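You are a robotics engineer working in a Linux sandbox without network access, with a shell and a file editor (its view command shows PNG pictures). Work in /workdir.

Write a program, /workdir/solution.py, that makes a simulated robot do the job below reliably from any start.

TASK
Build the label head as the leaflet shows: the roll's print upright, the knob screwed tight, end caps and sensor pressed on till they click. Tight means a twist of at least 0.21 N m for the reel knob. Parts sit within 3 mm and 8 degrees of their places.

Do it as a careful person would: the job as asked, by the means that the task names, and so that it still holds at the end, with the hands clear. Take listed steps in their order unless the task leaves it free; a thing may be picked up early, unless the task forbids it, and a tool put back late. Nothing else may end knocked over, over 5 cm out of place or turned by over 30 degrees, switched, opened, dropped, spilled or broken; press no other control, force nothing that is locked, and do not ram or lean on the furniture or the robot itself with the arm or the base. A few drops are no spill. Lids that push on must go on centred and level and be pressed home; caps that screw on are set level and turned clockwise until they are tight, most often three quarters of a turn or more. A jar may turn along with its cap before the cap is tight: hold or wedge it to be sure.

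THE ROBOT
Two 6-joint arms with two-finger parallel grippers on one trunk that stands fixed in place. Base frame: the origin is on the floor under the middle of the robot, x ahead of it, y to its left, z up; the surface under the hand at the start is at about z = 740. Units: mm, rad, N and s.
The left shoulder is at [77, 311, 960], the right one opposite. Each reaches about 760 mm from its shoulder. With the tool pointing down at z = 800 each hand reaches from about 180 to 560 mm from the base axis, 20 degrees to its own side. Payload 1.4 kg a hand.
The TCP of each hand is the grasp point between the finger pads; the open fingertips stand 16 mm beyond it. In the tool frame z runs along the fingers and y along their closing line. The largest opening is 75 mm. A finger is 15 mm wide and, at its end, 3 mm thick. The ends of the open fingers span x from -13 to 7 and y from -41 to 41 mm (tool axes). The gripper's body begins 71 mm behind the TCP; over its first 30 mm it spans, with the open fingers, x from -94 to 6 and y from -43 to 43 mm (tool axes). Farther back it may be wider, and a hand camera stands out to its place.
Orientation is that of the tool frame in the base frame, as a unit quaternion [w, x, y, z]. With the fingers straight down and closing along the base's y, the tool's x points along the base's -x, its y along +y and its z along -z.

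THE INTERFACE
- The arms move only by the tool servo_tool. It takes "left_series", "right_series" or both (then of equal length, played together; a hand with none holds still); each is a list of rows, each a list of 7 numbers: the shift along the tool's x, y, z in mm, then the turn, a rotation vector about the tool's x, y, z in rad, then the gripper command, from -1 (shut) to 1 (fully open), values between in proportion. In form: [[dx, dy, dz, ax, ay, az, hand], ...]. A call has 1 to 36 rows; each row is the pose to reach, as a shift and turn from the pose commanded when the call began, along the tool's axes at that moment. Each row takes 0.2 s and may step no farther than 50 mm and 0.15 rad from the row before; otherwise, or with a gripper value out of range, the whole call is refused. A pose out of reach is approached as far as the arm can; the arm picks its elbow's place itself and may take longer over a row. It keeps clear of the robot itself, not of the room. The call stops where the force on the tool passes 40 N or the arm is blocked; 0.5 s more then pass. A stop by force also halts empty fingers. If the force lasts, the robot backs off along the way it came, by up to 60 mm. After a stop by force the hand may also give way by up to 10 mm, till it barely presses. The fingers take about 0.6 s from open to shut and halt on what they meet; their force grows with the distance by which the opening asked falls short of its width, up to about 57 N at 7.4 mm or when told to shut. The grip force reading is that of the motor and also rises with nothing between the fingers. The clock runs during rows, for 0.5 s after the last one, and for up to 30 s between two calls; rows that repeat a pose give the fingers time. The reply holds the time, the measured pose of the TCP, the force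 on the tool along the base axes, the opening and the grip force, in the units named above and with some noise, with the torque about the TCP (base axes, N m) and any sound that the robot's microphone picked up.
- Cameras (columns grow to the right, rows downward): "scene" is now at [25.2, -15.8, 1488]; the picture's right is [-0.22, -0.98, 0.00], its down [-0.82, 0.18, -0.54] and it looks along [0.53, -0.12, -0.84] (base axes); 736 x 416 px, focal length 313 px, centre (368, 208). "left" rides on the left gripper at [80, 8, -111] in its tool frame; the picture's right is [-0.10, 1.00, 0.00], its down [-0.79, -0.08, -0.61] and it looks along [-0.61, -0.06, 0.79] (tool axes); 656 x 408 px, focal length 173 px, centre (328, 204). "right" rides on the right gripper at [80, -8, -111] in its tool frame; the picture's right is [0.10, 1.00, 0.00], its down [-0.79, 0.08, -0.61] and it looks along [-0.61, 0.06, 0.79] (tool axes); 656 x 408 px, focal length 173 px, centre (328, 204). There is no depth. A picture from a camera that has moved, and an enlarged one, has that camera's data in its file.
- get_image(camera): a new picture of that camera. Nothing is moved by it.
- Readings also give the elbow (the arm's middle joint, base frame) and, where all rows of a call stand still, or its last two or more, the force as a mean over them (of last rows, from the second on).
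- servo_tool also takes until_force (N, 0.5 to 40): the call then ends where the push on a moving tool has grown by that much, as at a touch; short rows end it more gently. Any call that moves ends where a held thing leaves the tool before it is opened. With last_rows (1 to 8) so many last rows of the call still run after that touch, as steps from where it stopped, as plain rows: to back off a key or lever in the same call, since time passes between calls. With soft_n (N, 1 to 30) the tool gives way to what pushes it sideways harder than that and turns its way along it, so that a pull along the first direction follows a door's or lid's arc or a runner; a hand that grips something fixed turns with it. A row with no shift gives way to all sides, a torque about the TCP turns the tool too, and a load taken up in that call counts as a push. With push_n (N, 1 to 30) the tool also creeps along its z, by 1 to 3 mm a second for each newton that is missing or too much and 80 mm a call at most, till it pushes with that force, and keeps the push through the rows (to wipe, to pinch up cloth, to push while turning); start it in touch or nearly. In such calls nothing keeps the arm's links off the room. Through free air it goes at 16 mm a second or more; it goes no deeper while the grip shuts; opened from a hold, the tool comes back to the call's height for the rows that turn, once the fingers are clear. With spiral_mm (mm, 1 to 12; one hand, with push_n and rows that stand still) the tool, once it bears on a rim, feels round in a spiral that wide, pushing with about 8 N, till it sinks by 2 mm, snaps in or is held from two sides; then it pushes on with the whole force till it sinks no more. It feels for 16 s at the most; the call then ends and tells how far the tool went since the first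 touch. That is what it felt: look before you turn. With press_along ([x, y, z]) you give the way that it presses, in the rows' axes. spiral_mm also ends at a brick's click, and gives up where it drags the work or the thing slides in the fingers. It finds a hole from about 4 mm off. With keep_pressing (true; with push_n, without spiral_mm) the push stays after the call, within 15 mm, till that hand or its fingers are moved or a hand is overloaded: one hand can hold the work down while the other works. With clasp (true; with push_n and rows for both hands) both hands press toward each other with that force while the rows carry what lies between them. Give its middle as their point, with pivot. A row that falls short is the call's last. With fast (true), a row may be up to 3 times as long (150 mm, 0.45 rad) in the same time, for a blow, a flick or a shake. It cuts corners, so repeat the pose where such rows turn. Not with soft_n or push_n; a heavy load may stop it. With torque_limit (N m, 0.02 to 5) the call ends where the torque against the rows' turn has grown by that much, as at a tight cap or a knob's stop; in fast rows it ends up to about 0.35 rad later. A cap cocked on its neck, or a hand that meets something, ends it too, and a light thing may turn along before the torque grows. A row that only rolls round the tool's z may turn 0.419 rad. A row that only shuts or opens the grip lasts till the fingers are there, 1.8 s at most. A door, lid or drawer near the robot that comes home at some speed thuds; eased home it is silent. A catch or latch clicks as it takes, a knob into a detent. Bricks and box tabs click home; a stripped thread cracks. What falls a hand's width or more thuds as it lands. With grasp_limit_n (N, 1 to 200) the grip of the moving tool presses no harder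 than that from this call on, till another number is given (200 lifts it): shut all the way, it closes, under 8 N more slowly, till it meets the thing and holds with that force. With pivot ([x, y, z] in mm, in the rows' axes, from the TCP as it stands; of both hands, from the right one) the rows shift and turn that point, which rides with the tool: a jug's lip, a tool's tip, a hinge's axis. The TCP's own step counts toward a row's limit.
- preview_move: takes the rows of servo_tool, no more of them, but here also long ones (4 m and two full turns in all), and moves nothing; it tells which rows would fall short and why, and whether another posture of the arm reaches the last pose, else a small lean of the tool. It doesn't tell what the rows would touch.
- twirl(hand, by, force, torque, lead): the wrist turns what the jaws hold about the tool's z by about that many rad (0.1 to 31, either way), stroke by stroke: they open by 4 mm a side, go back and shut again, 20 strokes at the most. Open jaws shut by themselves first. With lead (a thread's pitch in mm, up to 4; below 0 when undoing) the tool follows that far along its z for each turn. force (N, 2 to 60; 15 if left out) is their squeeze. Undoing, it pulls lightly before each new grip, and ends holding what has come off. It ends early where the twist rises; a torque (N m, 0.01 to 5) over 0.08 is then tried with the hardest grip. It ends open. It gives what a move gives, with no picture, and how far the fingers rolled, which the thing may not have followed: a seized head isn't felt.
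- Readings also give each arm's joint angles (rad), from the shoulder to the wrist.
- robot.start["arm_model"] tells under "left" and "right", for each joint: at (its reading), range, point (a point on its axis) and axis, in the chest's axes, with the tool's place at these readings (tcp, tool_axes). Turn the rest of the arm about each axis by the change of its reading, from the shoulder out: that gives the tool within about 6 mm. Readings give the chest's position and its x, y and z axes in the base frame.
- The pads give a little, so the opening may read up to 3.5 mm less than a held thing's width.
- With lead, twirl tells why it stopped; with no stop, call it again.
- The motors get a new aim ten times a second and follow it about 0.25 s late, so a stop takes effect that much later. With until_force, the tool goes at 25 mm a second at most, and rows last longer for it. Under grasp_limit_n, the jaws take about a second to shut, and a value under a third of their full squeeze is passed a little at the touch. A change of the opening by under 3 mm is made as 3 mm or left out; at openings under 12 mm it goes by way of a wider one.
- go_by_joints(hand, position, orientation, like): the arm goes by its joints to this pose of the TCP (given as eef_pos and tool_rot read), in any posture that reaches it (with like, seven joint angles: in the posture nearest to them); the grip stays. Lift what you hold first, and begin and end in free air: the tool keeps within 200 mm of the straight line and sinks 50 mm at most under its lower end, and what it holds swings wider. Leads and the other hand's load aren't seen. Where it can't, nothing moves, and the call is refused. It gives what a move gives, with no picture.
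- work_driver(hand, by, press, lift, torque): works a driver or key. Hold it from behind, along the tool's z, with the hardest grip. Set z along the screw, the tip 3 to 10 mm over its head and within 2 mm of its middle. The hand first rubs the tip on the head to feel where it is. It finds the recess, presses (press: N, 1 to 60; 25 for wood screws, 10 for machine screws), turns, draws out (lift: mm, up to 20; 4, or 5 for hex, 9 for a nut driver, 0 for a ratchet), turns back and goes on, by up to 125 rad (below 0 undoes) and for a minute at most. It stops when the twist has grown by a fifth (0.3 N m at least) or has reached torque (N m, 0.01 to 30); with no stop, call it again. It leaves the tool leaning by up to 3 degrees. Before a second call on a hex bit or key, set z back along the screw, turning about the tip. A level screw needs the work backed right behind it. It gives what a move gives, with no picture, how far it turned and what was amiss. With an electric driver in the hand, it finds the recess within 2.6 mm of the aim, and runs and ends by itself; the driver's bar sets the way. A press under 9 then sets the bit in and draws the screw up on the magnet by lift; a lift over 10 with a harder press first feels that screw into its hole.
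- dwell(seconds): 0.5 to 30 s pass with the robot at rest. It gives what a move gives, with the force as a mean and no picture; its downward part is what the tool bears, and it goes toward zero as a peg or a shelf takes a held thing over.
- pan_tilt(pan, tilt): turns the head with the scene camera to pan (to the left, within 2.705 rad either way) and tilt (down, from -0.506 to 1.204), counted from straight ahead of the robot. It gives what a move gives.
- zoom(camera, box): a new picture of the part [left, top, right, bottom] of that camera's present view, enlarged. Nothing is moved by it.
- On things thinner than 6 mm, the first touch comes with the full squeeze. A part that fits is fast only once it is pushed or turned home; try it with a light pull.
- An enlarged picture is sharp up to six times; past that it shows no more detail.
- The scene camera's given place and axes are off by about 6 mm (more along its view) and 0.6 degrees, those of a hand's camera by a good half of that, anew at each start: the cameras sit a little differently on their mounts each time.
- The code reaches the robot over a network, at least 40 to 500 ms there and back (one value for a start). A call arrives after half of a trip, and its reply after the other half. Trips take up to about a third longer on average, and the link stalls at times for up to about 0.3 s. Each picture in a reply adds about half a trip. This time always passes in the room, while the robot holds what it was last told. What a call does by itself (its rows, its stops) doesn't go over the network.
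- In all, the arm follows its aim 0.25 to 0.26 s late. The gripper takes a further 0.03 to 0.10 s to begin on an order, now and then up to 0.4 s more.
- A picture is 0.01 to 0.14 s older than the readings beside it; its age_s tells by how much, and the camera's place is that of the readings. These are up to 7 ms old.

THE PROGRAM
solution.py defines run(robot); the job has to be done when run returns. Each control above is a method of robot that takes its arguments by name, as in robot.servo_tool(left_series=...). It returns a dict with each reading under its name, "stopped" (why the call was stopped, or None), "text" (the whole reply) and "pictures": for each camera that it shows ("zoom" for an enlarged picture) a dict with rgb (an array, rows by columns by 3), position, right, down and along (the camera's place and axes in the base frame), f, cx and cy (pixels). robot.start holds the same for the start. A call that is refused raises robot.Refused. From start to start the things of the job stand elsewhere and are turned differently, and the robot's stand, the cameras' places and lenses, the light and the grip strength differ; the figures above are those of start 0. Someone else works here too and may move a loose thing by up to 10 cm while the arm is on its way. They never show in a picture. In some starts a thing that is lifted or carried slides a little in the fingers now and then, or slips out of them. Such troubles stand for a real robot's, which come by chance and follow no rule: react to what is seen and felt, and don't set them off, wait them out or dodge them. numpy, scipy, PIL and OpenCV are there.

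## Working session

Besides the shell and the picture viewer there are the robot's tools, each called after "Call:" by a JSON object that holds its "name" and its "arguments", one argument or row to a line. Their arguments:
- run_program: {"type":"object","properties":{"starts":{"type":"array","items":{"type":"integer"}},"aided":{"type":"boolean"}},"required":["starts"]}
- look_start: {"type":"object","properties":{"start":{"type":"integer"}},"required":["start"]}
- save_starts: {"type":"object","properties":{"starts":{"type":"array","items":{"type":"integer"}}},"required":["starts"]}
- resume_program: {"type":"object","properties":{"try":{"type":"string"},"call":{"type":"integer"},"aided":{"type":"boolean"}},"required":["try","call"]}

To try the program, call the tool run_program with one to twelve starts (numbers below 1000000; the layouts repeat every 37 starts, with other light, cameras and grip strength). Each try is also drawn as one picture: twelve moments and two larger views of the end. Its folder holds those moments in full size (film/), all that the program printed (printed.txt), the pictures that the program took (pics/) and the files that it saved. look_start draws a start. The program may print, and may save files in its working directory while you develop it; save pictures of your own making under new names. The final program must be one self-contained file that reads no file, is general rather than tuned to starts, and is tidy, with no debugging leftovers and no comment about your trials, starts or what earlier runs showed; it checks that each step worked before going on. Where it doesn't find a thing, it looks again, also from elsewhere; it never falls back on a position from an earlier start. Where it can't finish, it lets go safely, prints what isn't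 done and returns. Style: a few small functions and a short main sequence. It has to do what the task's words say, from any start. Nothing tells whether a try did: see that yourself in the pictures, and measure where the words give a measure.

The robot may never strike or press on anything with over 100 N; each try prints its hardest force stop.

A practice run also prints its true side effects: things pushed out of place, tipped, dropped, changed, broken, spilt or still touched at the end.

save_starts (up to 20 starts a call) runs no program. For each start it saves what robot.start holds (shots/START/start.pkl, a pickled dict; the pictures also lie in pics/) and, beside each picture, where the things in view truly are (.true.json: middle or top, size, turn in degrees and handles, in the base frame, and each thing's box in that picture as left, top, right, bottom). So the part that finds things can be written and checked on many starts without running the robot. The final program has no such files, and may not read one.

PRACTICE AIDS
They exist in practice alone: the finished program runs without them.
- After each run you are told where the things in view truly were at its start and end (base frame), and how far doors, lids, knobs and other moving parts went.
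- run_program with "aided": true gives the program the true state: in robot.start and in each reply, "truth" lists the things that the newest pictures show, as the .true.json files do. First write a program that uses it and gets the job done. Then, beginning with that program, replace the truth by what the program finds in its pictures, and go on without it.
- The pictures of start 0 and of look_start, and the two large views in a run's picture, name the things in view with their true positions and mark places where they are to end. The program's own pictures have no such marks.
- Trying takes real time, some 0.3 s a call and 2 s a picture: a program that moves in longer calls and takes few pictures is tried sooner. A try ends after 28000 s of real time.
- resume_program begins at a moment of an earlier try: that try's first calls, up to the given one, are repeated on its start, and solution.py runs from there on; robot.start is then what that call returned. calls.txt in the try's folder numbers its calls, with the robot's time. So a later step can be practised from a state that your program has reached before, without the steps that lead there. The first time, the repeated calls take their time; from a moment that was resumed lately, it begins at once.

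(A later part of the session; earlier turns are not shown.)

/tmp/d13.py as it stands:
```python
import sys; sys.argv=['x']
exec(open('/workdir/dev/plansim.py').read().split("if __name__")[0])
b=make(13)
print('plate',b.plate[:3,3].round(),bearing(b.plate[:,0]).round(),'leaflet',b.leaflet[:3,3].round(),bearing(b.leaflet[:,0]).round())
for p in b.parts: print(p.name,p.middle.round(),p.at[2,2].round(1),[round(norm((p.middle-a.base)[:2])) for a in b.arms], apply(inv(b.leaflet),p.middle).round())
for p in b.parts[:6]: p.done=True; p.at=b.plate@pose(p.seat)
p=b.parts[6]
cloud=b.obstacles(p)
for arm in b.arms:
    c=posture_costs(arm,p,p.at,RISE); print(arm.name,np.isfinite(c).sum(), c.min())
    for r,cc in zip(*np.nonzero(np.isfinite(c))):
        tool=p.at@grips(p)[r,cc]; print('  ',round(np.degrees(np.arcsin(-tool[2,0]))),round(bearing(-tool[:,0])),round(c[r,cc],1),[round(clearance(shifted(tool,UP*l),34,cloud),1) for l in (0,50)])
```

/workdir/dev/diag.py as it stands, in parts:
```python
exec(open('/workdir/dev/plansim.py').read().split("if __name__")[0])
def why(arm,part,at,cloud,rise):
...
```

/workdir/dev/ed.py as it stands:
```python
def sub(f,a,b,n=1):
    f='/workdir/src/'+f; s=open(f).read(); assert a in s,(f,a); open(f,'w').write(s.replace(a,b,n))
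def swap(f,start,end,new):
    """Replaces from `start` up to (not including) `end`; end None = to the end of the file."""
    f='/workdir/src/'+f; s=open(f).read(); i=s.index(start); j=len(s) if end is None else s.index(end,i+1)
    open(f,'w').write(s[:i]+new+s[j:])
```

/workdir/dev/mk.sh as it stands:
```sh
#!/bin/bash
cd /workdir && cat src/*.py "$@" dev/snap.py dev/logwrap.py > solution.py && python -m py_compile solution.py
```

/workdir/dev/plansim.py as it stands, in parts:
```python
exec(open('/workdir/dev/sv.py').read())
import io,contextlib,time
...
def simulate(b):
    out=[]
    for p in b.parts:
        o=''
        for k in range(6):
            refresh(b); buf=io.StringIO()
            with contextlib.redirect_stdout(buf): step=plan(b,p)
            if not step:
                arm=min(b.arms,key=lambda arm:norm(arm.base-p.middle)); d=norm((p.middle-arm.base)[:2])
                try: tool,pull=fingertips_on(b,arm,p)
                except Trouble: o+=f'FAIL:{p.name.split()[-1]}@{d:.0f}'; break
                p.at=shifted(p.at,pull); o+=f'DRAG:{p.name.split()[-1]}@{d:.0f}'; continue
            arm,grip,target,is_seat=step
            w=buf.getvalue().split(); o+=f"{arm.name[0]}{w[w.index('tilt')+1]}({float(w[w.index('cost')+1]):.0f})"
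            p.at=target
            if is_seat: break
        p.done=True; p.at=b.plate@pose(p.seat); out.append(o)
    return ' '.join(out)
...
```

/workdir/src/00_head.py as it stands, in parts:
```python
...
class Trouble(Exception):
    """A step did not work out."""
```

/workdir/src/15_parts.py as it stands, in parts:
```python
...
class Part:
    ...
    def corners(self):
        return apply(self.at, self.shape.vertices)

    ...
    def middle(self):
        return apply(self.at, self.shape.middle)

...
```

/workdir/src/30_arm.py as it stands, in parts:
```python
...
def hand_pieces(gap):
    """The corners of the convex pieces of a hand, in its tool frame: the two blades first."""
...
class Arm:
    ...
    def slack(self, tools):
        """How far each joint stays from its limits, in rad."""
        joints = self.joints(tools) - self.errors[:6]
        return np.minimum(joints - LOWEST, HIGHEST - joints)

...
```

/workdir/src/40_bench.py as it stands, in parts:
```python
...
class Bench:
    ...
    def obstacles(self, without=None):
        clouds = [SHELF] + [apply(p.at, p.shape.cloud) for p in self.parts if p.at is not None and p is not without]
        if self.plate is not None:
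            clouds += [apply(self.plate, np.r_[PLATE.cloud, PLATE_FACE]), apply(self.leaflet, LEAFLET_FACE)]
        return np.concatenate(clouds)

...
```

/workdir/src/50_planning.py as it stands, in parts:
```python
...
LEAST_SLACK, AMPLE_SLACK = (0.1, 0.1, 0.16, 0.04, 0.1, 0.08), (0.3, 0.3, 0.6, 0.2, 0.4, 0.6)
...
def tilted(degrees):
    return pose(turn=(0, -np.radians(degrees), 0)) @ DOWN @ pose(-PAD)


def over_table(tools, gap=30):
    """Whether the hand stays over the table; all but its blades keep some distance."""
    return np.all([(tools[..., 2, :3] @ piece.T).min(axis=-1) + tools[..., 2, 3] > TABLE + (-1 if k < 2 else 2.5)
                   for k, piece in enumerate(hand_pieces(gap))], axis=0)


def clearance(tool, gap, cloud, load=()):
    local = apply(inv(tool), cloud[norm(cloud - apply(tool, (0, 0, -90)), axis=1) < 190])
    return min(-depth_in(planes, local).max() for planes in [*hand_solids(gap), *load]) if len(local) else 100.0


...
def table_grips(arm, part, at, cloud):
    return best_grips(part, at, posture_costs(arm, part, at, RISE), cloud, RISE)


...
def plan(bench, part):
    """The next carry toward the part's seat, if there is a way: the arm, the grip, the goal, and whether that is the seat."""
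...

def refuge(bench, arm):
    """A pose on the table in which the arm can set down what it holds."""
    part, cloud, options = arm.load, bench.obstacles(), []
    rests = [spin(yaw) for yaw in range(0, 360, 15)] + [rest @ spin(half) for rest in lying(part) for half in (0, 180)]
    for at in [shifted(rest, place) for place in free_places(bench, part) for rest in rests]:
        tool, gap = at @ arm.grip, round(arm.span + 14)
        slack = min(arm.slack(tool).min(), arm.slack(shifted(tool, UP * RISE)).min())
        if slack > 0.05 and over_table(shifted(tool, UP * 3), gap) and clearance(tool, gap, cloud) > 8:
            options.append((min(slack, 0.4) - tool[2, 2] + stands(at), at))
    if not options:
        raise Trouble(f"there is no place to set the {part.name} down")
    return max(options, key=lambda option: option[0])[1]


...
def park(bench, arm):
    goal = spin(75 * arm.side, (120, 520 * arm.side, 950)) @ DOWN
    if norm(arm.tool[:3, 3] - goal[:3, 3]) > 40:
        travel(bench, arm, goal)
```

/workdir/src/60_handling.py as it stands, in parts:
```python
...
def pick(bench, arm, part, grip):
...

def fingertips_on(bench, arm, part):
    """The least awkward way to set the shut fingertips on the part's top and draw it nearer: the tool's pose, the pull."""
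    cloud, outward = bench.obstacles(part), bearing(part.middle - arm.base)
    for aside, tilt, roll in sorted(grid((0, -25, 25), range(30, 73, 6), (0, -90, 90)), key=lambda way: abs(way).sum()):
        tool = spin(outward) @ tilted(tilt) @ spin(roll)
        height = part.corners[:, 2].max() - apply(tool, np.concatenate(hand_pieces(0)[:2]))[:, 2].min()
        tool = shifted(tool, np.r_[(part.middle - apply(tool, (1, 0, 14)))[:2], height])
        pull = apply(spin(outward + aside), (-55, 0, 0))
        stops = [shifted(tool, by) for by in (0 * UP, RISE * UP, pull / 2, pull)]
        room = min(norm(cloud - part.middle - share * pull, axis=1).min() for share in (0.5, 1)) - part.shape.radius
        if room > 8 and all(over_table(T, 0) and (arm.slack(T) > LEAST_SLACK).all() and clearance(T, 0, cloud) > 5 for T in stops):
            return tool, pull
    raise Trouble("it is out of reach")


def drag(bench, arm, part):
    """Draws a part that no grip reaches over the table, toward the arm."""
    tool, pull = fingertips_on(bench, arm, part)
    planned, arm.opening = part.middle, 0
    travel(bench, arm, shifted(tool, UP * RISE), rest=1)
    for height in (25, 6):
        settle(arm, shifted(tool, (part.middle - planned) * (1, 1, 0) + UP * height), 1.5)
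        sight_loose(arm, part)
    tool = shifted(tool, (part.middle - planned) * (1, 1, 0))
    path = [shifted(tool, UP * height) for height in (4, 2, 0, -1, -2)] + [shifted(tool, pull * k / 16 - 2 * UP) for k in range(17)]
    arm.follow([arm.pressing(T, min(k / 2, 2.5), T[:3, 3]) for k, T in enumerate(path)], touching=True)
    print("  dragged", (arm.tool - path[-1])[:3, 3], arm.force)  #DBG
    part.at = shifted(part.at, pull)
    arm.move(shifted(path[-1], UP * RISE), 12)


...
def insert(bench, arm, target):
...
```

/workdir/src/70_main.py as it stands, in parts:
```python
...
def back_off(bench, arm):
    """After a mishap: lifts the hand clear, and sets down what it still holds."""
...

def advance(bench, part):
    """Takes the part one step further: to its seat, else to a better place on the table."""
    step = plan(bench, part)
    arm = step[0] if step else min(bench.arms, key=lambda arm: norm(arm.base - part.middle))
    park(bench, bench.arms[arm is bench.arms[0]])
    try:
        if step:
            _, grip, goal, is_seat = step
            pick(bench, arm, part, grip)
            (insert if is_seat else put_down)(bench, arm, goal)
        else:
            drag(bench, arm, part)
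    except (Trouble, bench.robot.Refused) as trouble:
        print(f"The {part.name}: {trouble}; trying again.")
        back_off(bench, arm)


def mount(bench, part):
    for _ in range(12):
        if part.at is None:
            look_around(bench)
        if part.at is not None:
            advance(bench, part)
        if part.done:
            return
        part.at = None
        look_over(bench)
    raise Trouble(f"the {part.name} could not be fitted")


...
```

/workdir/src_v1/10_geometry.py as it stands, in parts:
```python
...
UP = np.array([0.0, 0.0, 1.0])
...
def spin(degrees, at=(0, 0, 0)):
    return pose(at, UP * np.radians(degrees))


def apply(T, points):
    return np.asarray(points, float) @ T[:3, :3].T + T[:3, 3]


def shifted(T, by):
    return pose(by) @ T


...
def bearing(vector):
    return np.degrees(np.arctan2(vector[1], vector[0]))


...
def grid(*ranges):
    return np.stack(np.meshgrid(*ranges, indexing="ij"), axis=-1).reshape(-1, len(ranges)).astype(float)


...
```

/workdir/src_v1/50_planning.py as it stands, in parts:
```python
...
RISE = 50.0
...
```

View /workdir/pics/a.png

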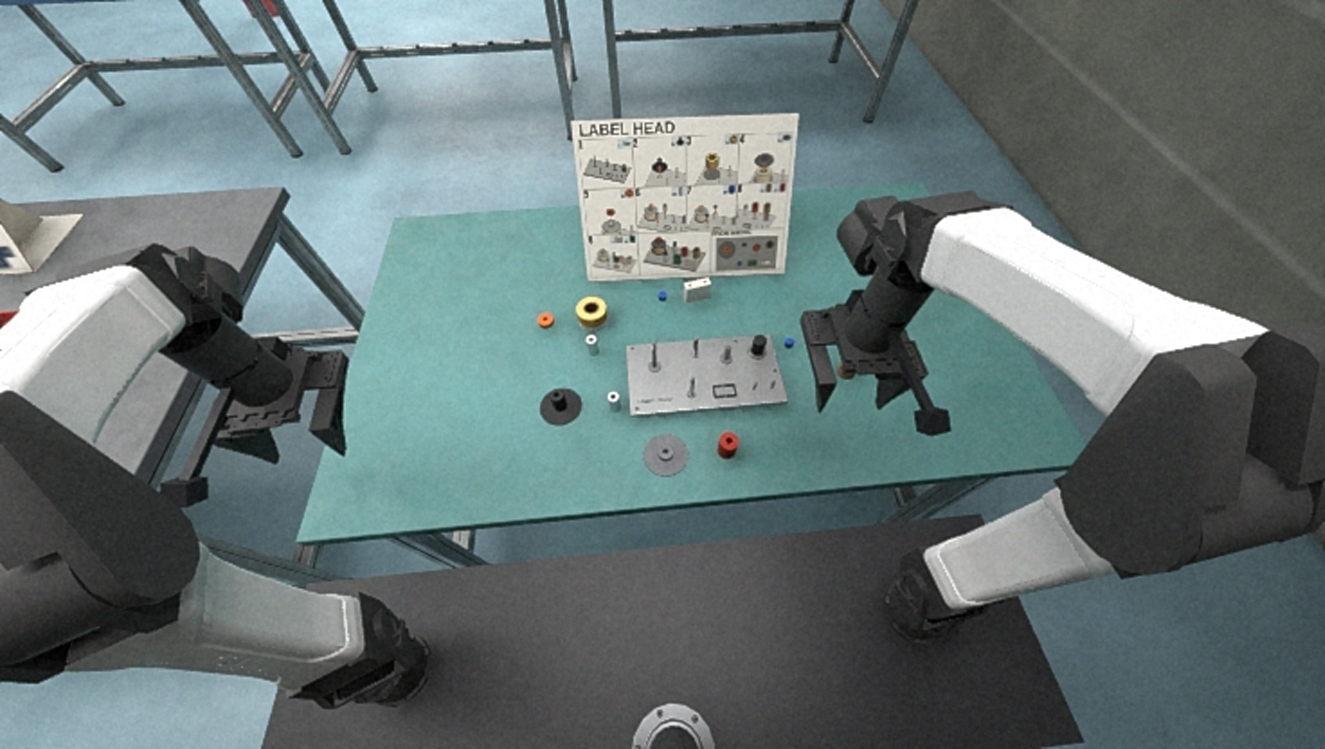

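```bash
cd /workdir; cat >> /tmp/d13.py <<'E'
print('drag')
part=p
for arm in b.arms:
  cloud, outward = b.obstacles(part), bearing(part.middle - arm.base)
  for head in (0,-20,20,40):
   for tilt, roll in grid(range(36, 85, 6), (0, -90, 90,-110,110)):
        tool = spin(outward+head) @ tilted(tilt) @ spin(roll)
        height = part.corners[:, 2].max() - apply(tool, np.concatenate(hand_pieces(0)[:2]))[:, 2].min()
        tool = shifted(tool, np.r_[(part.middle - apply(tool, (1, 0, 14)))[:2], height])
        pull = apply(spin(outward), (-55, 0, 0))
        stops = [shifted(tool, by) for by in (0 * UP, RISE * UP, pull / 2, pull)]
        if all((arm.slack(T) > LEAST_SLACK).all() for T in stops):
            print(arm.name,head,tilt,roll,[bool(over_table(T,0)) for T in stops],[round(clearance(T,0,cloud)) for T in stops], arm.slack(tool).round(2))
E
python /tmp/d13.py | sed -n '/drag/,$p'
```

```text
drag
left 0 48.0 -90.0 [True, True, True, True] [21, 36, 2, -7] [2.05 0.52 0.21 1.21 1.47 0.53]
left 0 48.0 90.0 [True, True, True, True] [13, 29, -5, -20] [1.9  0.52 0.21 1.21 1.47 0.53]
left 0 48.0 -110.0 [True, True, True, True] [24, 30, 9, 3] [2.05 0.61 0.44 1.35 1.48 0.18]
left 0 48.0 110.0 [True, True, True, True] [-7, 15, -20, -25] [1.9  0.61 0.44 1.35 1.48 0.18]
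left 0 54.0 -90.0 [True, True, True, True] [11, 36, 1, -11] [2.05 0.63 0.53 1.52 1.47 0.53]
left 0 54.0 90.0 [True, True, True, True] [-5, 21, -20, -25] [1.9  0.63 0.53 1.52 1.47 0.53]
left 0 54.0 -110.0 [False, True, False, False] [24, 29, 10, 0] [2.05 0.66 0.63 1.46 1.47 0.17]
left 0 54.0 110.0 [False, True, False, False] [-20, 7, -30, -29] [1.9  0.66 0.63 1.46 1.47 0.17]
left 0 60.0 0.0 [False, True, False, False] [-11, -4, -11, -4] [1.98 0.63 0.46 1.51 1.53 2.05]
left 0 60.0 -90.0 [True, True, True, True] [-3, 27, -5, -11] [2.06 0.65 0.68 1.31 1.46 0.52]
left 0 60.0 90.0 [True, True, True, True] [-22, 16, -33, -29] [1.9  0.65 0.68 1.31 1.46 0.52]
left 0 60.0 -110.0 [False, True, False, False] [15, 29, 4, -8] [2.05 0.66 0.74 1.25 1.46 0.17]
left 0 60.0 110.0 [False, True, False, False] [-31, -2, -28, -25] [1.9  0.66 0.74 1.25 1.46 0.17]
left 0 66.0 0.0 [False, True, False, False] [-8, -1, -5, -10] [1.98 0.69 0.66 1.26 1.53 2.05]
left 0 66.0 -90.0 [True, True, True, True] [-7, 11, -9, -12] [2.06 0.64 0.76 1.11 1.46 0.51]
left 0 66.0 90.0 [True, True, True, True] [-33, 5, -31, -26] [1.9  0.64 0.76 1.11 1.46 0.51]
left 0 66.0 -110.0 [False, True, False, False] [6, 27, -1, -12] [2.05 0.64 0.8  1.07 1.46 0.16]
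left 0 66.0 110.0 [False, True, False, False] [-30, -11, -28, -30] [1.9  0.64 0.8  1.07 1.46 0.16]
left 0 72.0 0.0 [False, True, False, False] [-9, -2, -8, -12] [1.98 0.69 0.77 1.04 1.53 2.05]
left 0 72.0 -90.0 [False, True, False, False] [-7, 9, -9, -12] [2.06 0.6  0.8  0.93 1.45 0.5 ]
left 0 72.0 90.0 [False, True, False, False] [-31, -12, -32, -32] [1.89 0.6  0.8  0.93 1.45 0.5 ]
left 0 72.0 -110.0 [False, True, False, False] [-1, 18, -5, -12] [2.05 0.6  0.83 0.9  1.46 0.15]
left 0 72.0 110.0 [False, True, False, False] [-30, -20, -34, -27] [1.9  0.6  0.83 0.9  1.46 0.15]
left 0 78.0 0.0 [False, False, False, False] [-9, -11, -7, -13] [1.98 0.67 0.84 0.85 1.53 2.05]
left 0 78.0 -90.0 [False, True, False, False] [-8, 1, -9, -12] [2.06 0.54 0.79 0.78 1.45 0.5 ]
left 0 78.0 90.0 [False, True, False, False] [-32, -28, -32, -30] [1.89 0.54 0.79 0.78 1.45 0.5 ]
left 0 78.0 -110.0 [False, True, False, False] [-7, 15, -10, -16] [2.05 0.55 0.81 0.76 1.45 0.15]
left 0 78.0 110.0 [False, True, False, False] [-32, -30, -32, -28] [1.9  0.55 0.81 0.76 1.45 0.15]
left 0 84.0 0.0 [False, False, False, False] [-11, -7, -11, -13] [1.98 0.62 0.86 0.68 1.53 2.05]
left 0 84.0 -90.0 [False, True, False, False] [-13, -9, -9, -12] [2.06 0.48 0.75 0.64 1.45 0.49]
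left 0 84.0 90.0 [False, True, False, False] [-30, -29, -30, -28] [1.89 0.48 0.75 0.64 1.45 0.49]
left 0 84.0 -110.0 [False, True, False, False] [-11, 10, -10, -20] [2.05 0.47 0.76 0.63 1.45 0.14]
left 0 84.0 110.0 [False, True, False, False] [-33, -28, -31, -26] [1.9  0.47 0.76 0.63 1.45 0.14]
left -20 48.0 90.0 [True, True, True, True] [0, 19, -16, -19] [1.98 0.62 0.4  1.28 1.27 0.24]
left -20 54.0 90.0 [True, True, True, True] [2, 10, -15, -18] [1.99 0.68 0.62 1.53 1.24 0.26]
left -20 60.0 0.0 [False, True, False, False] [18, 37, 17, 15] [2.05 0.51 0.18 1.36 1.16 1.83]
left -20 60.0 90.0 [True, True, True, True] [-2, 9, -14, -18] [2.   0.69 0.75 1.31 1.21 0.29]
left -20 60.0 -110.0 [False, True, False, False] [7, 34, -5, 0] [2.14 0.43 0.23 1.47 1.09 0.4 ]
left -20 66.0 0.0 [False, True, False, False] [18, 25, 21, 15] [2.06 0.62 0.5  1.39 1.13 1.86]
left -20 66.0 -90.0 [True, True, True, True] [-13, 3, -12, -8] [2.14 0.42 0.27 1.44 1.06 0.71]
left -20 66.0 90.0 [True, True, True, True] [-7, 1, -14, -19] [2.   0.68 0.83 1.11 1.19 0.32]
left -20 66.0 -110.0 [False, True, False, False] [7, 34, -6, 5] [2.15 0.46 0.38 1.36 1.06 0.36]
left -20 72.0 0.0 [False, True, False, False] [18, 18, 22, 15] [2.07 0.63 0.64 1.15 1.11 1.9 ]
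left -20 72.0 -90.0 [False, True, False, False] [-13, 1, -12, -8] [2.15 0.41 0.36 1.22 1.03 0.66]
left -20 72.0 90.0 [False, True, False, False] [-12, -6, -18, -20] [2.01 0.63 0.86 0.92 1.17 0.36]
left -20 72.0 -110.0 [False, True, False, False] [0, 29, -1, -1] [2.15 0.44 0.43 1.17 1.03 0.31]
left -20 78.0 0.0 [False, False, False, False] [18, 18, 17, 13] [2.08 0.61 0.71 0.95 1.09 1.95]
left -20 78.0 -90.0 [False, True, False, False] [-9, 0, -11, -6] [2.15 0.36 0.35 1.06 1.02 0.6 ]
left -20 78.0 90.0 [False, True, False, False] [-15, -3, -20, -19] [2.01 0.57 0.85 0.76 1.16 0.4 ]
left -20 78.0 -110.0 [False, True, False, False] [-9, 19, -9, -6] [2.15 0.38 0.41 1.02 1.02 0.25]
left -20 84.0 0.0 [False, False, False, False] [11, 18, 8, 5] [2.08 0.57 0.73 0.76 1.08 2.  ]
left -20 84.0 -90.0 [False, True, False, False] [-12, -9, -12, -9] [2.16 0.26 0.26 0.94 1.   0.54]
left -20 84.0 90.0 [False, True, False, False] [-15, -2, -20, -19] [2.01 0.5  0.81 0.62 1.15 0.44]
left -20 84.0 -110.0 [False, True, False, False] [-13, 9, -11, -3] [2.15 0.28 0.3  0.91 1.01 0.19]
left -20 84.0 110.0 [False, True, False, False] [-20, -2, -19, -18] [2.02 0.49 0.8  0.61 1.14 0.09]
left 20 48.0 -90.0 [True, True, True, True] [20, 39, 6, -8] [1.97 0.62 0.4  1.28 1.27 0.24]
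left 20 54.0 -90.0 [True, True, True, True] [4, 36, 0, -8] [1.96 0.68 0.62 1.53 1.24 0.26]
left 20 60.0 0.0 [False, True, False, False] [-11, -7, -13, -12] [1.9  0.51 0.18 1.36 1.16 1.83]
left 20 60.0 -90.0 [True, True, True, True] [-6, 26, -9, -9] [1.96 0.69 0.75 1.31 1.21 0.29]
left 20 60.0 110.0 [False, True, False, False] [-11, 2, -22, -22] [1.81 0.43 0.23 1.47 1.09 0.4 ]
left 20 66.0 0.0 [False, True, False, False] [-4, -8, -9, -10] [1.89 0.62 0.5  1.39 1.13 1.86]
left 20 66.0 -90.0 [True, True, True, True] [-15, 9, -17, -9] [1.95 0.68 0.83 1.11 1.19 0.32]
left 20 66.0 90.0 [True, True, True, True] [-15, 9, -24, -25] [1.81 0.42 0.27 1.44 1.06 0.71]
left 20 66.0 110.0 [False, True, False, False] [-21, 5, -33, -30] [1.81 0.46 0.38 1.36 1.06 0.36]
left 20 72.0 0.0 [False, True, False, False] [-8, -11, -16, -21] [1.88 0.63 0.64 1.15 1.11 1.9 ]
left 20 72.0 -90.0 [False, True, False, False] [-26, -5, -18, -15] [1.95 0.63 0.86 0.92 1.17 0.36]
left 20 72.0 90.0 [False, True, False, False] [-25, -3, -34, -33] [1.8  0.41 0.36 1.22 1.03 0.66]
left 20 72.0 110.0 [False, True, False, False] [-29, -5, -33, -30] [1.8  0.44 0.43 1.17 1.03 0.31]
left 20 78.0 0.0 [False, False, False, False] [-27, -10, -32, -31] [1.87 0.61 0.71 0.95 1.09 1.95]
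left 20 78.0 -90.0 [False, True, False, False] [-26, -6, -18, -20] [1.94 0.57 0.85 0.76 1.16 0.4 ]
left 20 78.0 90.0 [False, True, False, False] [-24, -5, -26, -30] [1.8  0.36 0.35 1.06 1.02 0.6 ]
left 20 78.0 110.0 [False, True, False, False] [-24, -10, -29, -31] [1.8  0.38 0.41 1.02 1.02 0.25]
left 20 84.0 0.0 [False, False, False, False] [-32, -9, -34, -26] [1.87 0.57 0.73 0.76 1.08 2.  ]
left 20 84.0 -90.0 [False, True, False, False] [-19, -14, -18, -18] [1.94 0.5  0.81 0.62 1.15 0.44]
left 20 84.0 90.0 [False, True, False, False] [-19, -13, -26, -29] [1.8  0.26 0.26 0.94 1.   0.54]
left 20 84.0 -110.0 [False, True, False, False] [-24, -14, -19, -20] [1.93 0.49 0.8  0.61 1.14 0.09]
left 20 84.0 110.0 [False, True, False, False] [-22, -13, -30, -32] [1.8  0.28 0.3  0.91 1.01 0.19]
left 40 72.0 -90.0 [False, True, False, False] [-31, -12, -31, -31] [1.84 0.55 0.62 1.18 0.75 0.15]
left 40 78.0 -90.0 [False, True, False, False] [-32, -27, -32, -31] [1.83 0.49 0.62 0.99 0.71 0.25]
left 40 84.0 -90.0 [False, True, False, False] [-30, -29, -29, -30] [1.83 0.41 0.57 0.81 0.69 0.36]
right 0 36.0 -90.0 [True, True, True, True] [21, 34, 0, -10] [2.05 0.73 0.5  1.08 1.48 0.54]
right 0 36.0 90.0 [True, True, True, True] [-2, 30, 7, 5] [2.21 0.73 0.5  1.08 1.48 0.54]
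right 0 36.0 -110.0 [True, True, True, True] [-1, 20, -13, -17] [2.06 0.8  0.67 1.19 1.48 0.19]
right 0 36.0 110.0 [True, True, True, True] [-3, 33, 12, 12] [2.21 0.8  0.67 1.19 1.48 0.19]
right 0 42.0 -90.0 [True, True, True, True] [10, 34, -8, -17] [2.05 0.82 0.76 1.35 1.48 0.54]
right 0 42.0 90.0 [True, True, True, True] [-6, 30, 4, -3] [2.21 0.82 0.76 1.35 1.48 0.54]
right 0 42.0 -110.0 [True, True, True, True] [1, 14, -13, -20] [2.05 0.85 0.87 1.43 1.48 0.19]
right 0 42.0 110.0 [True, True, True, True] [-5, 30, 14, 2] [2.21 0.85 0.87 1.43 1.48 0.19]
right 0 48.0 0.0 [True, True, True, True] [-12, 19, -6, -1] [2.13 0.81 0.66 1.37 1.53 2.05]
right 0 48.0 -90.0 [True, True, True, True] [5, 28, -13, -20] [2.05 0.86 0.93 1.48 1.47 0.54]
right 0 48.0 90.0 [True, True, True, True] [-6, 29, -6, -8] [2.22 0.86 0.93 1.48 1.47 0.54]
right 0 48.0 -110.0 [True, True, True, True] [-2, 8, -11, -19] [2.05 0.88 1.01 1.41 1.47 0.18]
right 0 48.0 110.0 [True, True, True, True] [-6, 27, 10, -7] [2.21 0.88 1.01 1.41 1.47 0.18]
right 0 54.0 0.0 [True, True, True, True] [-11, 1, -7, 0] [2.13 0.87 0.87 1.44 1.53 2.05]
right 0 54.0 -90.0 [True, True, True, True] [-1, 15, -11, -20] [2.05 0.87 1.05 1.26 1.46 0.53]
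right 0 54.0 90.0 [True, True, True, True] [-2, 28, -12, -9] [2.22 0.87 1.05 1.26 1.46 0.53]
right 0 54.0 -110.0 [False, True, False, False] [-9, 1, -14, -20] [2.05 0.87 1.11 1.21 1.46 0.18]
right 0 54.0 110.0 [False, True, False, False] [-4, 24, 7, -7] [2.21 0.87 1.11 1.21 1.46 0.18]
right 0 60.0 0.0 [False, True, False, False] [-13, -13, -11, -11] [2.13 0.9  1.02 1.22 1.53 2.05]
right 0 60.0 -90.0 [True, True, True, True] [-11, 13, -14, -19] [2.04 0.86 1.13 1.06 1.45 0.52]
right 0 60.0 90.0 [True, True, True, True] [-8, 19, -13, -9] [2.22 0.86 1.13 1.06 1.45 0.52]
right 0 60.0 -110.0 [False, True, False, False] [-15, -4, -18, -20] [2.05 0.85 1.17 1.01 1.46 0.17]
right 0 60.0 110.0 [False, True, False, False] [0, 21, -6, -15] [2.22 0.85 1.17 1.01 1.46 0.17]
right 0 66.0 0.0 [False, True, False, False] [-5, -13, -8, -5] [2.13 0.9  1.12 1.01 1.53 2.05]
right 0 66.0 -90.0 [True, True, True, True] [-20, 2, -23, -20] [2.04 0.82 1.18 0.87 1.45 0.52]
right 0 66.0 90.0 [True, True, True, True] [-13, 4, -13, -11] [2.22 0.82 1.18 0.87 1.45 0.52]
right 0 66.0 -110.0 [False, True, False, False] [-19, -3, -22, -20] [2.05 0.81 1.21 0.83 1.45 0.16]
right 0 66.0 110.0 [False, True, False, False] [0, 19, -11, -20] [2.22 0.81 1.21 0.83 1.45 0.16]
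right 0 72.0 0.0 [False, True, False, False] [-8, -10, -7, -8] [2.13 0.88 1.19 0.81 1.53 2.05]
right 0 72.0 -90.0 [False, True, False, False] [-23, -3, -23, -22] [2.04 0.77 1.2  0.69 1.44 0.51]
right 0 72.0 90.0 [False, True, False, False] [-13, -8, -17, -25] [2.22 0.77 1.2  0.69 1.44 0.51]
right 0 72.0 -110.0 [False, True, False, False] [-23, -5, -20, -24] [2.05 0.76 1.22 0.67 1.45 0.16]
right 0 72.0 110.0 [False, True, False, False] [-15, 18, -23, -30] [2.22 0.76 1.22 0.67 1.45 0.16]
right 0 78.0 0.0 [False, False, False, False] [-5, -12, -8, -10] [2.13 0.83 1.23 0.62 1.53 2.05]
right 0 78.0 -90.0 [False, True, False, False] [-21, -7, -22, -28] [2.04 0.7  1.19 0.53 1.44 0.5 ]
right 0 78.0 90.0 [False, True, False, False] [-27, -8, -27, -27] [2.22 0.7  1.19 0.53 1.44 0.5 ]
right 0 78.0 -110.0 [False, True, False, False] [-19, -11, -23, -24] [2.05 0.7  1.2  0.52 1.45 0.15]
right 0 78.0 110.0 [False, True, False, False] [-30, 12, -29, -27] [2.22 0.7  1.2  0.52 1.45 0.15]
right 0 84.0 0.0 [False, False, False, False] [-20, -8, -23, -13] [2.13 0.77 1.24 0.44 1.53 2.05]
right 0 84.0 -90.0 [False, True, False, False] [-20, -15, -24, -28] [2.04 0.63 1.15 0.39 1.44 0.49]
right 0 84.0 90.0 [False, True, False, False] [-27, -8, -27, -27] [2.22 0.63 1.15 0.39 1.44 0.49]
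right 0 84.0 -110.0 [False, True, False, False] [-20, -16, -24, -24] [2.05 0.63 1.16 0.38 1.44 0.14]
right 0 84.0 110.0 [False, True, False, False] [-30, 0, -29, -28] [2.22 0.63 1.16 0.38 1.44 0.14]
right -20 36.0 90.0 [True, True, True, True] [7, 36, 13, 9] [2.14 0.8  0.63 1.12 1.33 0.2 ]
right -20 42.0 -90.0 [True, True, True, True] [27, 39, 8, -11] [1.99 0.61 0.31 1.06 1.21 0.86]
right -20 42.0 90.0 [True, True, True, True] [7, 34, 15, -2] [2.13 0.86 0.84 1.36 1.3  0.22]
right -20 42.0 -110.0 [True, True, True, True] [15, 34, -3, -20] [1.98 0.69 0.52 1.18 1.2  0.52]
right -20 48.0 0.0 [True, True, True, True] [-9, 0, -9, -1] [2.07 0.75 0.53 1.26 1.23 1.77]
right -20 48.0 -90.0 [True, True, True, True] [18, 39, 0, -17] [1.98 0.71 0.6  1.34 1.16 0.83]
right -20 48.0 90.0 [True, True, True, True] [8, 32, 6, -11] [2.13 0.9  0.99 1.48 1.27 0.24]
right -20 48.0 -110.0 [True, True, True, True] [2, 26, -18, -24] [1.97 0.75 0.71 1.42 1.16 0.49]
right -20 54.0 0.0 [True, True, True, True] [-11, -3, -10, 2] [2.06 0.83 0.76 1.52 1.19 1.79]
right -20 54.0 -90.0 [True, True, True, True] [-1, 33, -16, -26] [1.97 0.75 0.76 1.49 1.12 0.8 ]
right -20 54.0 90.0 [True, True, True, True] [8, 29, 1, -11] [2.12 0.9  1.1  1.27 1.24 0.26]
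right -20 54.0 -110.0 [False, True, False, False] [-15, 19, -31, -31] [1.96 0.76 0.84 1.43 1.12 0.45]
right -20 60.0 0.0 [False, True, False, False] [-11, -12, -11, -8] [2.05 0.86 0.92 1.32 1.16 1.82]
right -20 60.0 -90.0 [True, True, True, True] [-19, 24, -32, -31] [1.96 0.75 0.87 1.28 1.08 0.76]
right -20 60.0 90.0 [True, True, True, True] [0, 27, -13, -16] [2.11 0.88 1.18 1.07 1.21 0.29]
right -20 60.0 -110.0 [False, True, False, False] [-33, 8, -34, -30] [1.95 0.75 0.92 1.23 1.08 0.41]
right -20 66.0 0.0 [False, True, False, False] [-5, -9, -8, -8] [2.04 0.86 1.03 1.1  1.13 1.86]
right -20 66.0 -90.0 [True, True, True, True] [-31, 8, -32, -32] [1.95 0.72 0.93 1.08 1.05 0.72]
right -20 66.0 90.0 [True, True, True, True] [-17, 17, -26, -17] [2.1  0.84 1.23 0.87 1.19 0.32]
right -20 66.0 -110.0 [False, True, False, False] [-33, -6, -32, -27] [1.95 0.72 0.97 1.04 1.05 0.37]
right -20 72.0 0.0 [False, True, False, False] [-7, -10, -5, -9] [2.03 0.84 1.11 0.89 1.1  1.9 ]
right -20 72.0 -90.0 [False, True, False, False] [-34, -9, -32, -30] [1.94 0.68 0.96 0.9  1.02 0.66]
right -20 72.0 90.0 [False, True, False, False] [-34, 13, -30, -18] [2.1  0.79 1.24 0.69 1.17 0.36]
right -20 72.0 -110.0 [False, True, False, False] [-32, -18, -33, -31] [1.94 0.68 0.98 0.86 1.02 0.31]
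right -20 78.0 0.0 [False, False, False, False] [-13, -13, -8, -11] [2.02 0.8  1.15 0.7  1.08 1.95]
right -20 78.0 -90.0 [False, True, False, False] [-31, -26, -31, -31] [1.94 0.61 0.94 0.72 1.   0.6 ]
right -20 78.0 90.0 [False, True, False, False] [-33, -3, -27, -17] [2.1  0.72 1.23 0.52 1.15 0.39]
right -20 78.0 -110.0 [False, True, False, False] [-32, -31, -34, -33] [1.94 0.62 0.97 0.7  1.   0.26]
right -20 84.0 0.0 [False, False, False, False] [-19, -3, -21, -17] [2.01 0.74 1.15 0.52 1.07 2.  ]
right -20 84.0 -90.0 [False, True, False, False] [-29, -30, -29, -29] [1.93 0.54 0.91 0.57 0.99 0.54]
right -20 84.0 90.0 [False, True, False, False] [-33, -16, -26, -18] [2.09 0.65 1.19 0.37 1.14 0.44]
right -20 84.0 -110.0 [False, True, False, False] [-32, -32, -32, -33] [1.94 0.54 0.92 0.55 0.99 0.19]
right -20 84.0 110.0 [False, True, False, False] [-31, -20, -27, -23] [2.09 0.64 1.19 0.37 1.14 0.09]
right 20 36.0 -90.0 [True, True, True, True] [12, 26, 1, -7] [2.12 0.8  0.63 1.12 1.33 0.2 ]
right 20 42.0 -90.0 [True, True, True, True] [10, 21, 1, -9] [2.13 0.86 0.84 1.36 1.3  0.22]
right 20 42.0 90.0 [True, True, True, True] [-6, 36, -1, 17] [2.28 0.61 0.31 1.06 1.21 0.86]
right 20 42.0 110.0 [True, True, True, True] [-11, 26, 0, 18] [2.28 0.69 0.52 1.18 1.2  0.52]
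right 20 48.0 0.0 [True, True, True, True] [6, 31, -2, -10] [2.19 0.75 0.53 1.26 1.23 1.77]
right 20 48.0 -90.0 [True, True, True, True] [10, 17, -1, -18] [2.14 0.9  0.99 1.48 1.27 0.24]
right 20 48.0 90.0 [True, True, True, True] [-8, 35, 0, 14] [2.29 0.71 0.6  1.34 1.16 0.83]
right 20 48.0 110.0 [True, True, True, True] [-6, 25, 1, 15] [2.29 0.75 0.71 1.42 1.16 0.49]
right 20 54.0 0.0 [True, True, True, True] [3, 25, -5, -8] [2.21 0.83 0.76 1.52 1.19 1.79]
right 20 54.0 -90.0 [True, True, True, True] [7, 15, -5, -19] [2.15 0.9  1.1  1.27 1.24 0.26]
right 20 54.0 90.0 [True, True, True, True] [-11, 34, 0, 8] [2.3  0.75 0.76 1.49 1.12 0.8 ]
right 20 54.0 110.0 [False, True, False, False] [-8, 19, 3, 9] [2.3  0.76 0.84 1.43 1.12 0.45]
right 20 60.0 0.0 [False, True, False, False] [-11, 21, -11, -13] [2.22 0.86 0.92 1.32 1.16 1.82]
right 20 60.0 -90.0 [True, True, True, True] [-5, 10, -16, -19] [2.15 0.88 1.18 1.07 1.21 0.29]
right 20 60.0 90.0 [True, True, True, True] [-9, 27, -2, 3] [2.31 0.75 0.87 1.28 1.08 0.76]
right 20 60.0 110.0 [False, True, False, False] [-7, 13, 4, 3] [2.31 0.75 0.92 1.23 1.08 0.41]
right 20 66.0 0.0 [False, True, False, False] [-4, 14, -5, -5] [2.23 0.86 1.03 1.1  1.13 1.86]
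right 20 66.0 -90.0 [True, True, True, True] [-15, 10, -21, -20] [2.16 0.84 1.23 0.87 1.19 0.32]
right 20 66.0 90.0 [True, True, True, True] [-8, 22, -7, -3] [2.32 0.72 0.93 1.08 1.05 0.72]
right 20 66.0 110.0 [False, True, False, False] [-11, 9, 2, -11] [2.32 0.72 0.97 1.04 1.05 0.37]
right 20 72.0 0.0 [False, True, False, False] [-1, 1, -7, -7] [2.24 0.84 1.11 0.89 1.1  1.9 ]
right 20 72.0 -90.0 [False, True, False, False] [-20, 8, -23, -20] [2.17 0.79 1.24 0.69 1.17 0.36]
right 20 72.0 90.0 [False, True, False, False] [-10, 16, -9, -17] [2.32 0.68 0.96 0.9  1.02 0.66]
right 20 72.0 110.0 [False, True, False, False] [-11, 5, -13, -24] [2.32 0.68 0.98 0.86 1.02 0.31]
right 20 78.0 0.0 [False, False, False, False] [4, -10, -4, -7] [2.24 0.8  1.15 0.7  1.08 1.95]
right 20 78.0 -90.0 [False, True, False, False] [-29, -5, -22, -20] [2.17 0.72 1.23 0.52 1.15 0.39]
right 20 78.0 90.0 [False, True, False, False] [-12, 1, -26, -33] [2.33 0.61 0.94 0.72 1.   0.6 ]
right 20 78.0 110.0 [False, True, False, False] [-11, 2, -28, -34] [2.33 0.62 0.97 0.7  1.   0.26]
right 20 84.0 0.0 [False, False, False, False] [-2, -4, -5, -7] [2.25 0.74 1.15 0.52 1.07 2.  ]
right 20 84.0 -90.0 [False, True, False, False] [-31, -14, -22, -20] [2.17 0.65 1.19 0.37 1.14 0.44]
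right 20 84.0 90.0 [False, True, False, False] [-10, -4, -26, -33] [2.33 0.54 0.91 0.57 0.99 0.54]
right 20 84.0 -110.0 [False, True, False, False] [-33, -11, -25, -20] [2.18 0.64 1.19 0.37 1.14 0.09]
right 20 84.0 110.0 [False, True, False, False] [-14, -2, -29, -33] [2.33 0.54 0.92 0.55 0.99 0.19]
right 40 54.0 0.0 [True, True, True, True] [1, 41, 3, -6] [2.26 0.61 0.29 1.11 0.89 1.48]
right 40 60.0 0.0 [False, True, False, False] [-2, 29, -5, -10] [2.28 0.71 0.55 1.39 0.82 1.53]
right 40 66.0 0.0 [False, True, False, False] [-6, 18, -1, -6] [2.3  0.73 0.71 1.44 0.76 1.6 ]
right 40 66.0 110.0 [False, True, False, False] [-14, 7, -11, 4] [2.38 0.43 0.28 1.45 0.7  0.64]
right 40 72.0 0.0 [False, True, False, False] [-10, 16, 7, -6] [2.32 0.73 0.8  1.21 0.71 1.69]
right 40 72.0 -90.0 [False, True, False, False] [-11, 12, -14, -19] [2.28 0.75 1.09 0.92 0.74 0.14]
right 40 72.0 90.0 [False, True, False, False] [-16, 5, -9, -8] [2.38 0.4  0.29 1.43 0.65 0.89]
right 40 72.0 110.0 [False, True, False, False] [-14, 2, -11, 3] [2.39 0.43 0.37 1.38 0.64 0.54]
right 40 78.0 0.0 [False, False, False, False] [-10, 13, 10, -9] [2.33 0.69 0.86 0.98 0.66 1.8 ]
right 40 78.0 -90.0 [False, True, False, False] [-17, 12, -30, -30] [2.29 0.68 1.08 0.72 0.7  0.25]
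right 40 78.0 90.0 [False, True, False, False] [-16, -2, -11, -8] [2.39 0.35 0.3  1.21 0.6  0.77]
right 40 78.0 110.0 [False, True, False, False] [-14, -3, -10, 0] [2.39 0.38 0.37 1.17 0.6  0.42]
right 40 84.0 0.0 [False, False, False, False] [-10, 17, 0, -6] [2.34 0.63 0.86 0.75 0.63 1.92]
right 40 84.0 -90.0 [False, True, False, False] [-17, 5, -32, -30] [2.29 0.6  1.04 0.53 0.68 0.36]
right 40 84.0 90.0 [False, True, False, False] [-15, -7, -11, -12] [2.39 0.24 0.18 1.04 0.58 0.63]
right 40 84.0 110.0 [False, True, False, False] [-13, -8, -9, -6] [2.39 0.27 0.26 1.   0.58 0.28]
```

```bash
cd /workdir; cat > /tmp/e.py <<'E'
import sys; sys.path.insert(0,'/workdir/dev')
from ed import *
swap('60_handling.py','def fingertips_on','def drag','')
sub('50_planning.py','def refuge(','''def fingertips_on(arm, part, pull, cloud):
    """The least awkward pose in which the shut fingertips stand on the part's top and can draw it along, if any."""
    blades = np.concatenate(hand_pieces(0)[:2])
    for aside, tilt, roll in sorted(grid((0, -20, 20), range(0, 61, 6), range(-90, 91, 45)), key=lambda way: abs(way) @ (1, 2, 0.3)):
        tool = spin(bearing(part.middle - arm.base) + aside) @ tilted(tilt) @ spin(roll)
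        tip = apply(tool, blades)[apply(tool, blades)[:, 2].argmin()]
        tool = shifted(tool, np.r_[part.middle[:2], part.corners[:, 2].max()] - tip)
        stops = np.array([shifted(tool, by) for by in (0 * UP, RISE * UP, pull / 2, pull)])
        if (arm.slack(stops) > LEAST_SLACK).all() and over_table(stops, 0).all() and all(clearance(T, 0, cloud) > 7 for T in stops):
            return tool


def plan_drag(bench, part):
    """How to draw a part that no grip reaches to a better place: the arm, the tool's pose, and the pull."""
    cloud = bench.obstacles(part)

    def remoteness(pull):
        at = shifted(part.at, pull)
        return min(min(table_grips(arm, part, at, cloud)[0].min(), norm(at[:3, 3] - arm.base)) for arm in bench.arms)

    pulls = [apply(spin(way), (50, 0, 0)) for way in range(0, 360, 20)]
    pulls = [p for p in pulls if min(norm(cloud - part.middle - p / k, axis=1).min() for k in (1, 2)) > part.shape.radius + 8]
    for pull in sorted(pulls, key=remoteness):
        for arm in sorted(bench.arms, key=lambda arm: norm(arm.base - part.middle)):
            tool = fingertips_on(arm, part, pull, cloud)
            if tool is not None:
                print("  plan drag", part.name, arm.name, pull.round(), tool[:3, :3].round(2).tolist(), round(remoteness(pull)))  #DBG
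                return arm, tool, pull
    raise Trouble(f"the {part.name} is out of reach")


def refuge(''')
sub('60_handling.py','''def drag(bench, arm, part):
    """Draws a part that no grip reaches over the table, toward the arm."""
    tool, pull = fingertips_on(bench, arm, part)
''','''def drag(bench, arm, part, tool, pull):
    """Draws a part over the table with the fingertips on its top."""
''')
swap('70_main.py','def advance','def mount','''def advance(bench, part):
    """Takes the part one step further: to its seat, else to a better place on the table."""
    carry = plan(bench, part)
    arm, *step = carry or plan_drag(bench, part)
    park(bench, bench.arms[arm is bench.arms[0]])
    try:
        if carry:
            grip, goal, is_seat = step
            pick(bench, arm, part, grip)
            (insert if is_seat else put_down)(bench, arm, goal)
        else:
            drag(bench, arm, part, *step)
    except (Trouble, bench.robot.Refused) as trouble:
        print(f"The {part.name}: {trouble}; trying again.")
        back_off(bench, arm)


''')
s=open('/workdir/dev/plansim.py').read()
s=s.replace("try: tool,pull=fingertips_on(b,arm,p)","try:\n                    with contextlib.redirect_stdout(buf): arm,tool,pull=plan_drag(b,p)")
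s=s.replace("o+=f'DRAG:{p.name.split()[-1]}@{d:.0f}'","o+=f'DRAG:{p.name.split()[-1]}@{d:.0f}{arm.name[0]}{np.degrees(np.arccos(-tool[2,2])):.0f}/{tool[2,1]:.1f}/{bearing(pull):.0f} '")
open('/workdir/dev/plansim.py','w').write(s)
E
python /tmp/e.py; python dev/plansim.py 6 10 13 19
```

```text
6 8s l0(0) l0(0) l0(0) l6(11) l18(5) l0(0) r36(16) r24(7) r24(7) r30(12) r6(0) DRAG:sensor@664r48/0.0/160 r54(33)l6(1)
10 10s l30(11) l30(11) r0(0) l30(7)r6(9) l0(0)r24(7) l42(14)r0(2) r18(7) DRAG:cap@736r60/0.9/180 r48(29) r42(37) r30(21) r36(24) r48(16)r24(7)
13 12s l24(7) l36(15) r18(4) l30(30) r12(2) l18(5) DRAG:cap@668r42/-0.5/180 r42(21) r0(0) r0(0) r0(1) r42(37) r0(0)r-39(29)
19 10s l42(21) r0(2) l24(8) r12(11) l0(0)r6(0) r12(4) r6(5) r0(0) r0(0) r0(1) r0(0) DRAG:sensor@574r24/0.0/140 r-39(31)
```

```bash
cd /workdir; cat > /tmp/e.py <<'E'
import sys; sys.path.insert(0,'/workdir/dev')
from ed import *
sub('50_planning.py','''        tip = apply(tool, blades)[apply(tool, blades)[:, 2].argmin()]
        tool = shifted(tool, np.r_[part.middle[:2], part.corners[:, 2].max()] - tip)
''','''        corners = apply(tool, blades)
        tip = corners[corners[:, 2] < corners[:, 2].min() + 1].mean(axis=0)
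        tool = shifted(tool, np.r_[part.middle[:2], part.corners[:, 2].max()] - tip)
''')
E
python /tmp/e.py; dev/mk.sh
```

```text
(no output)
```

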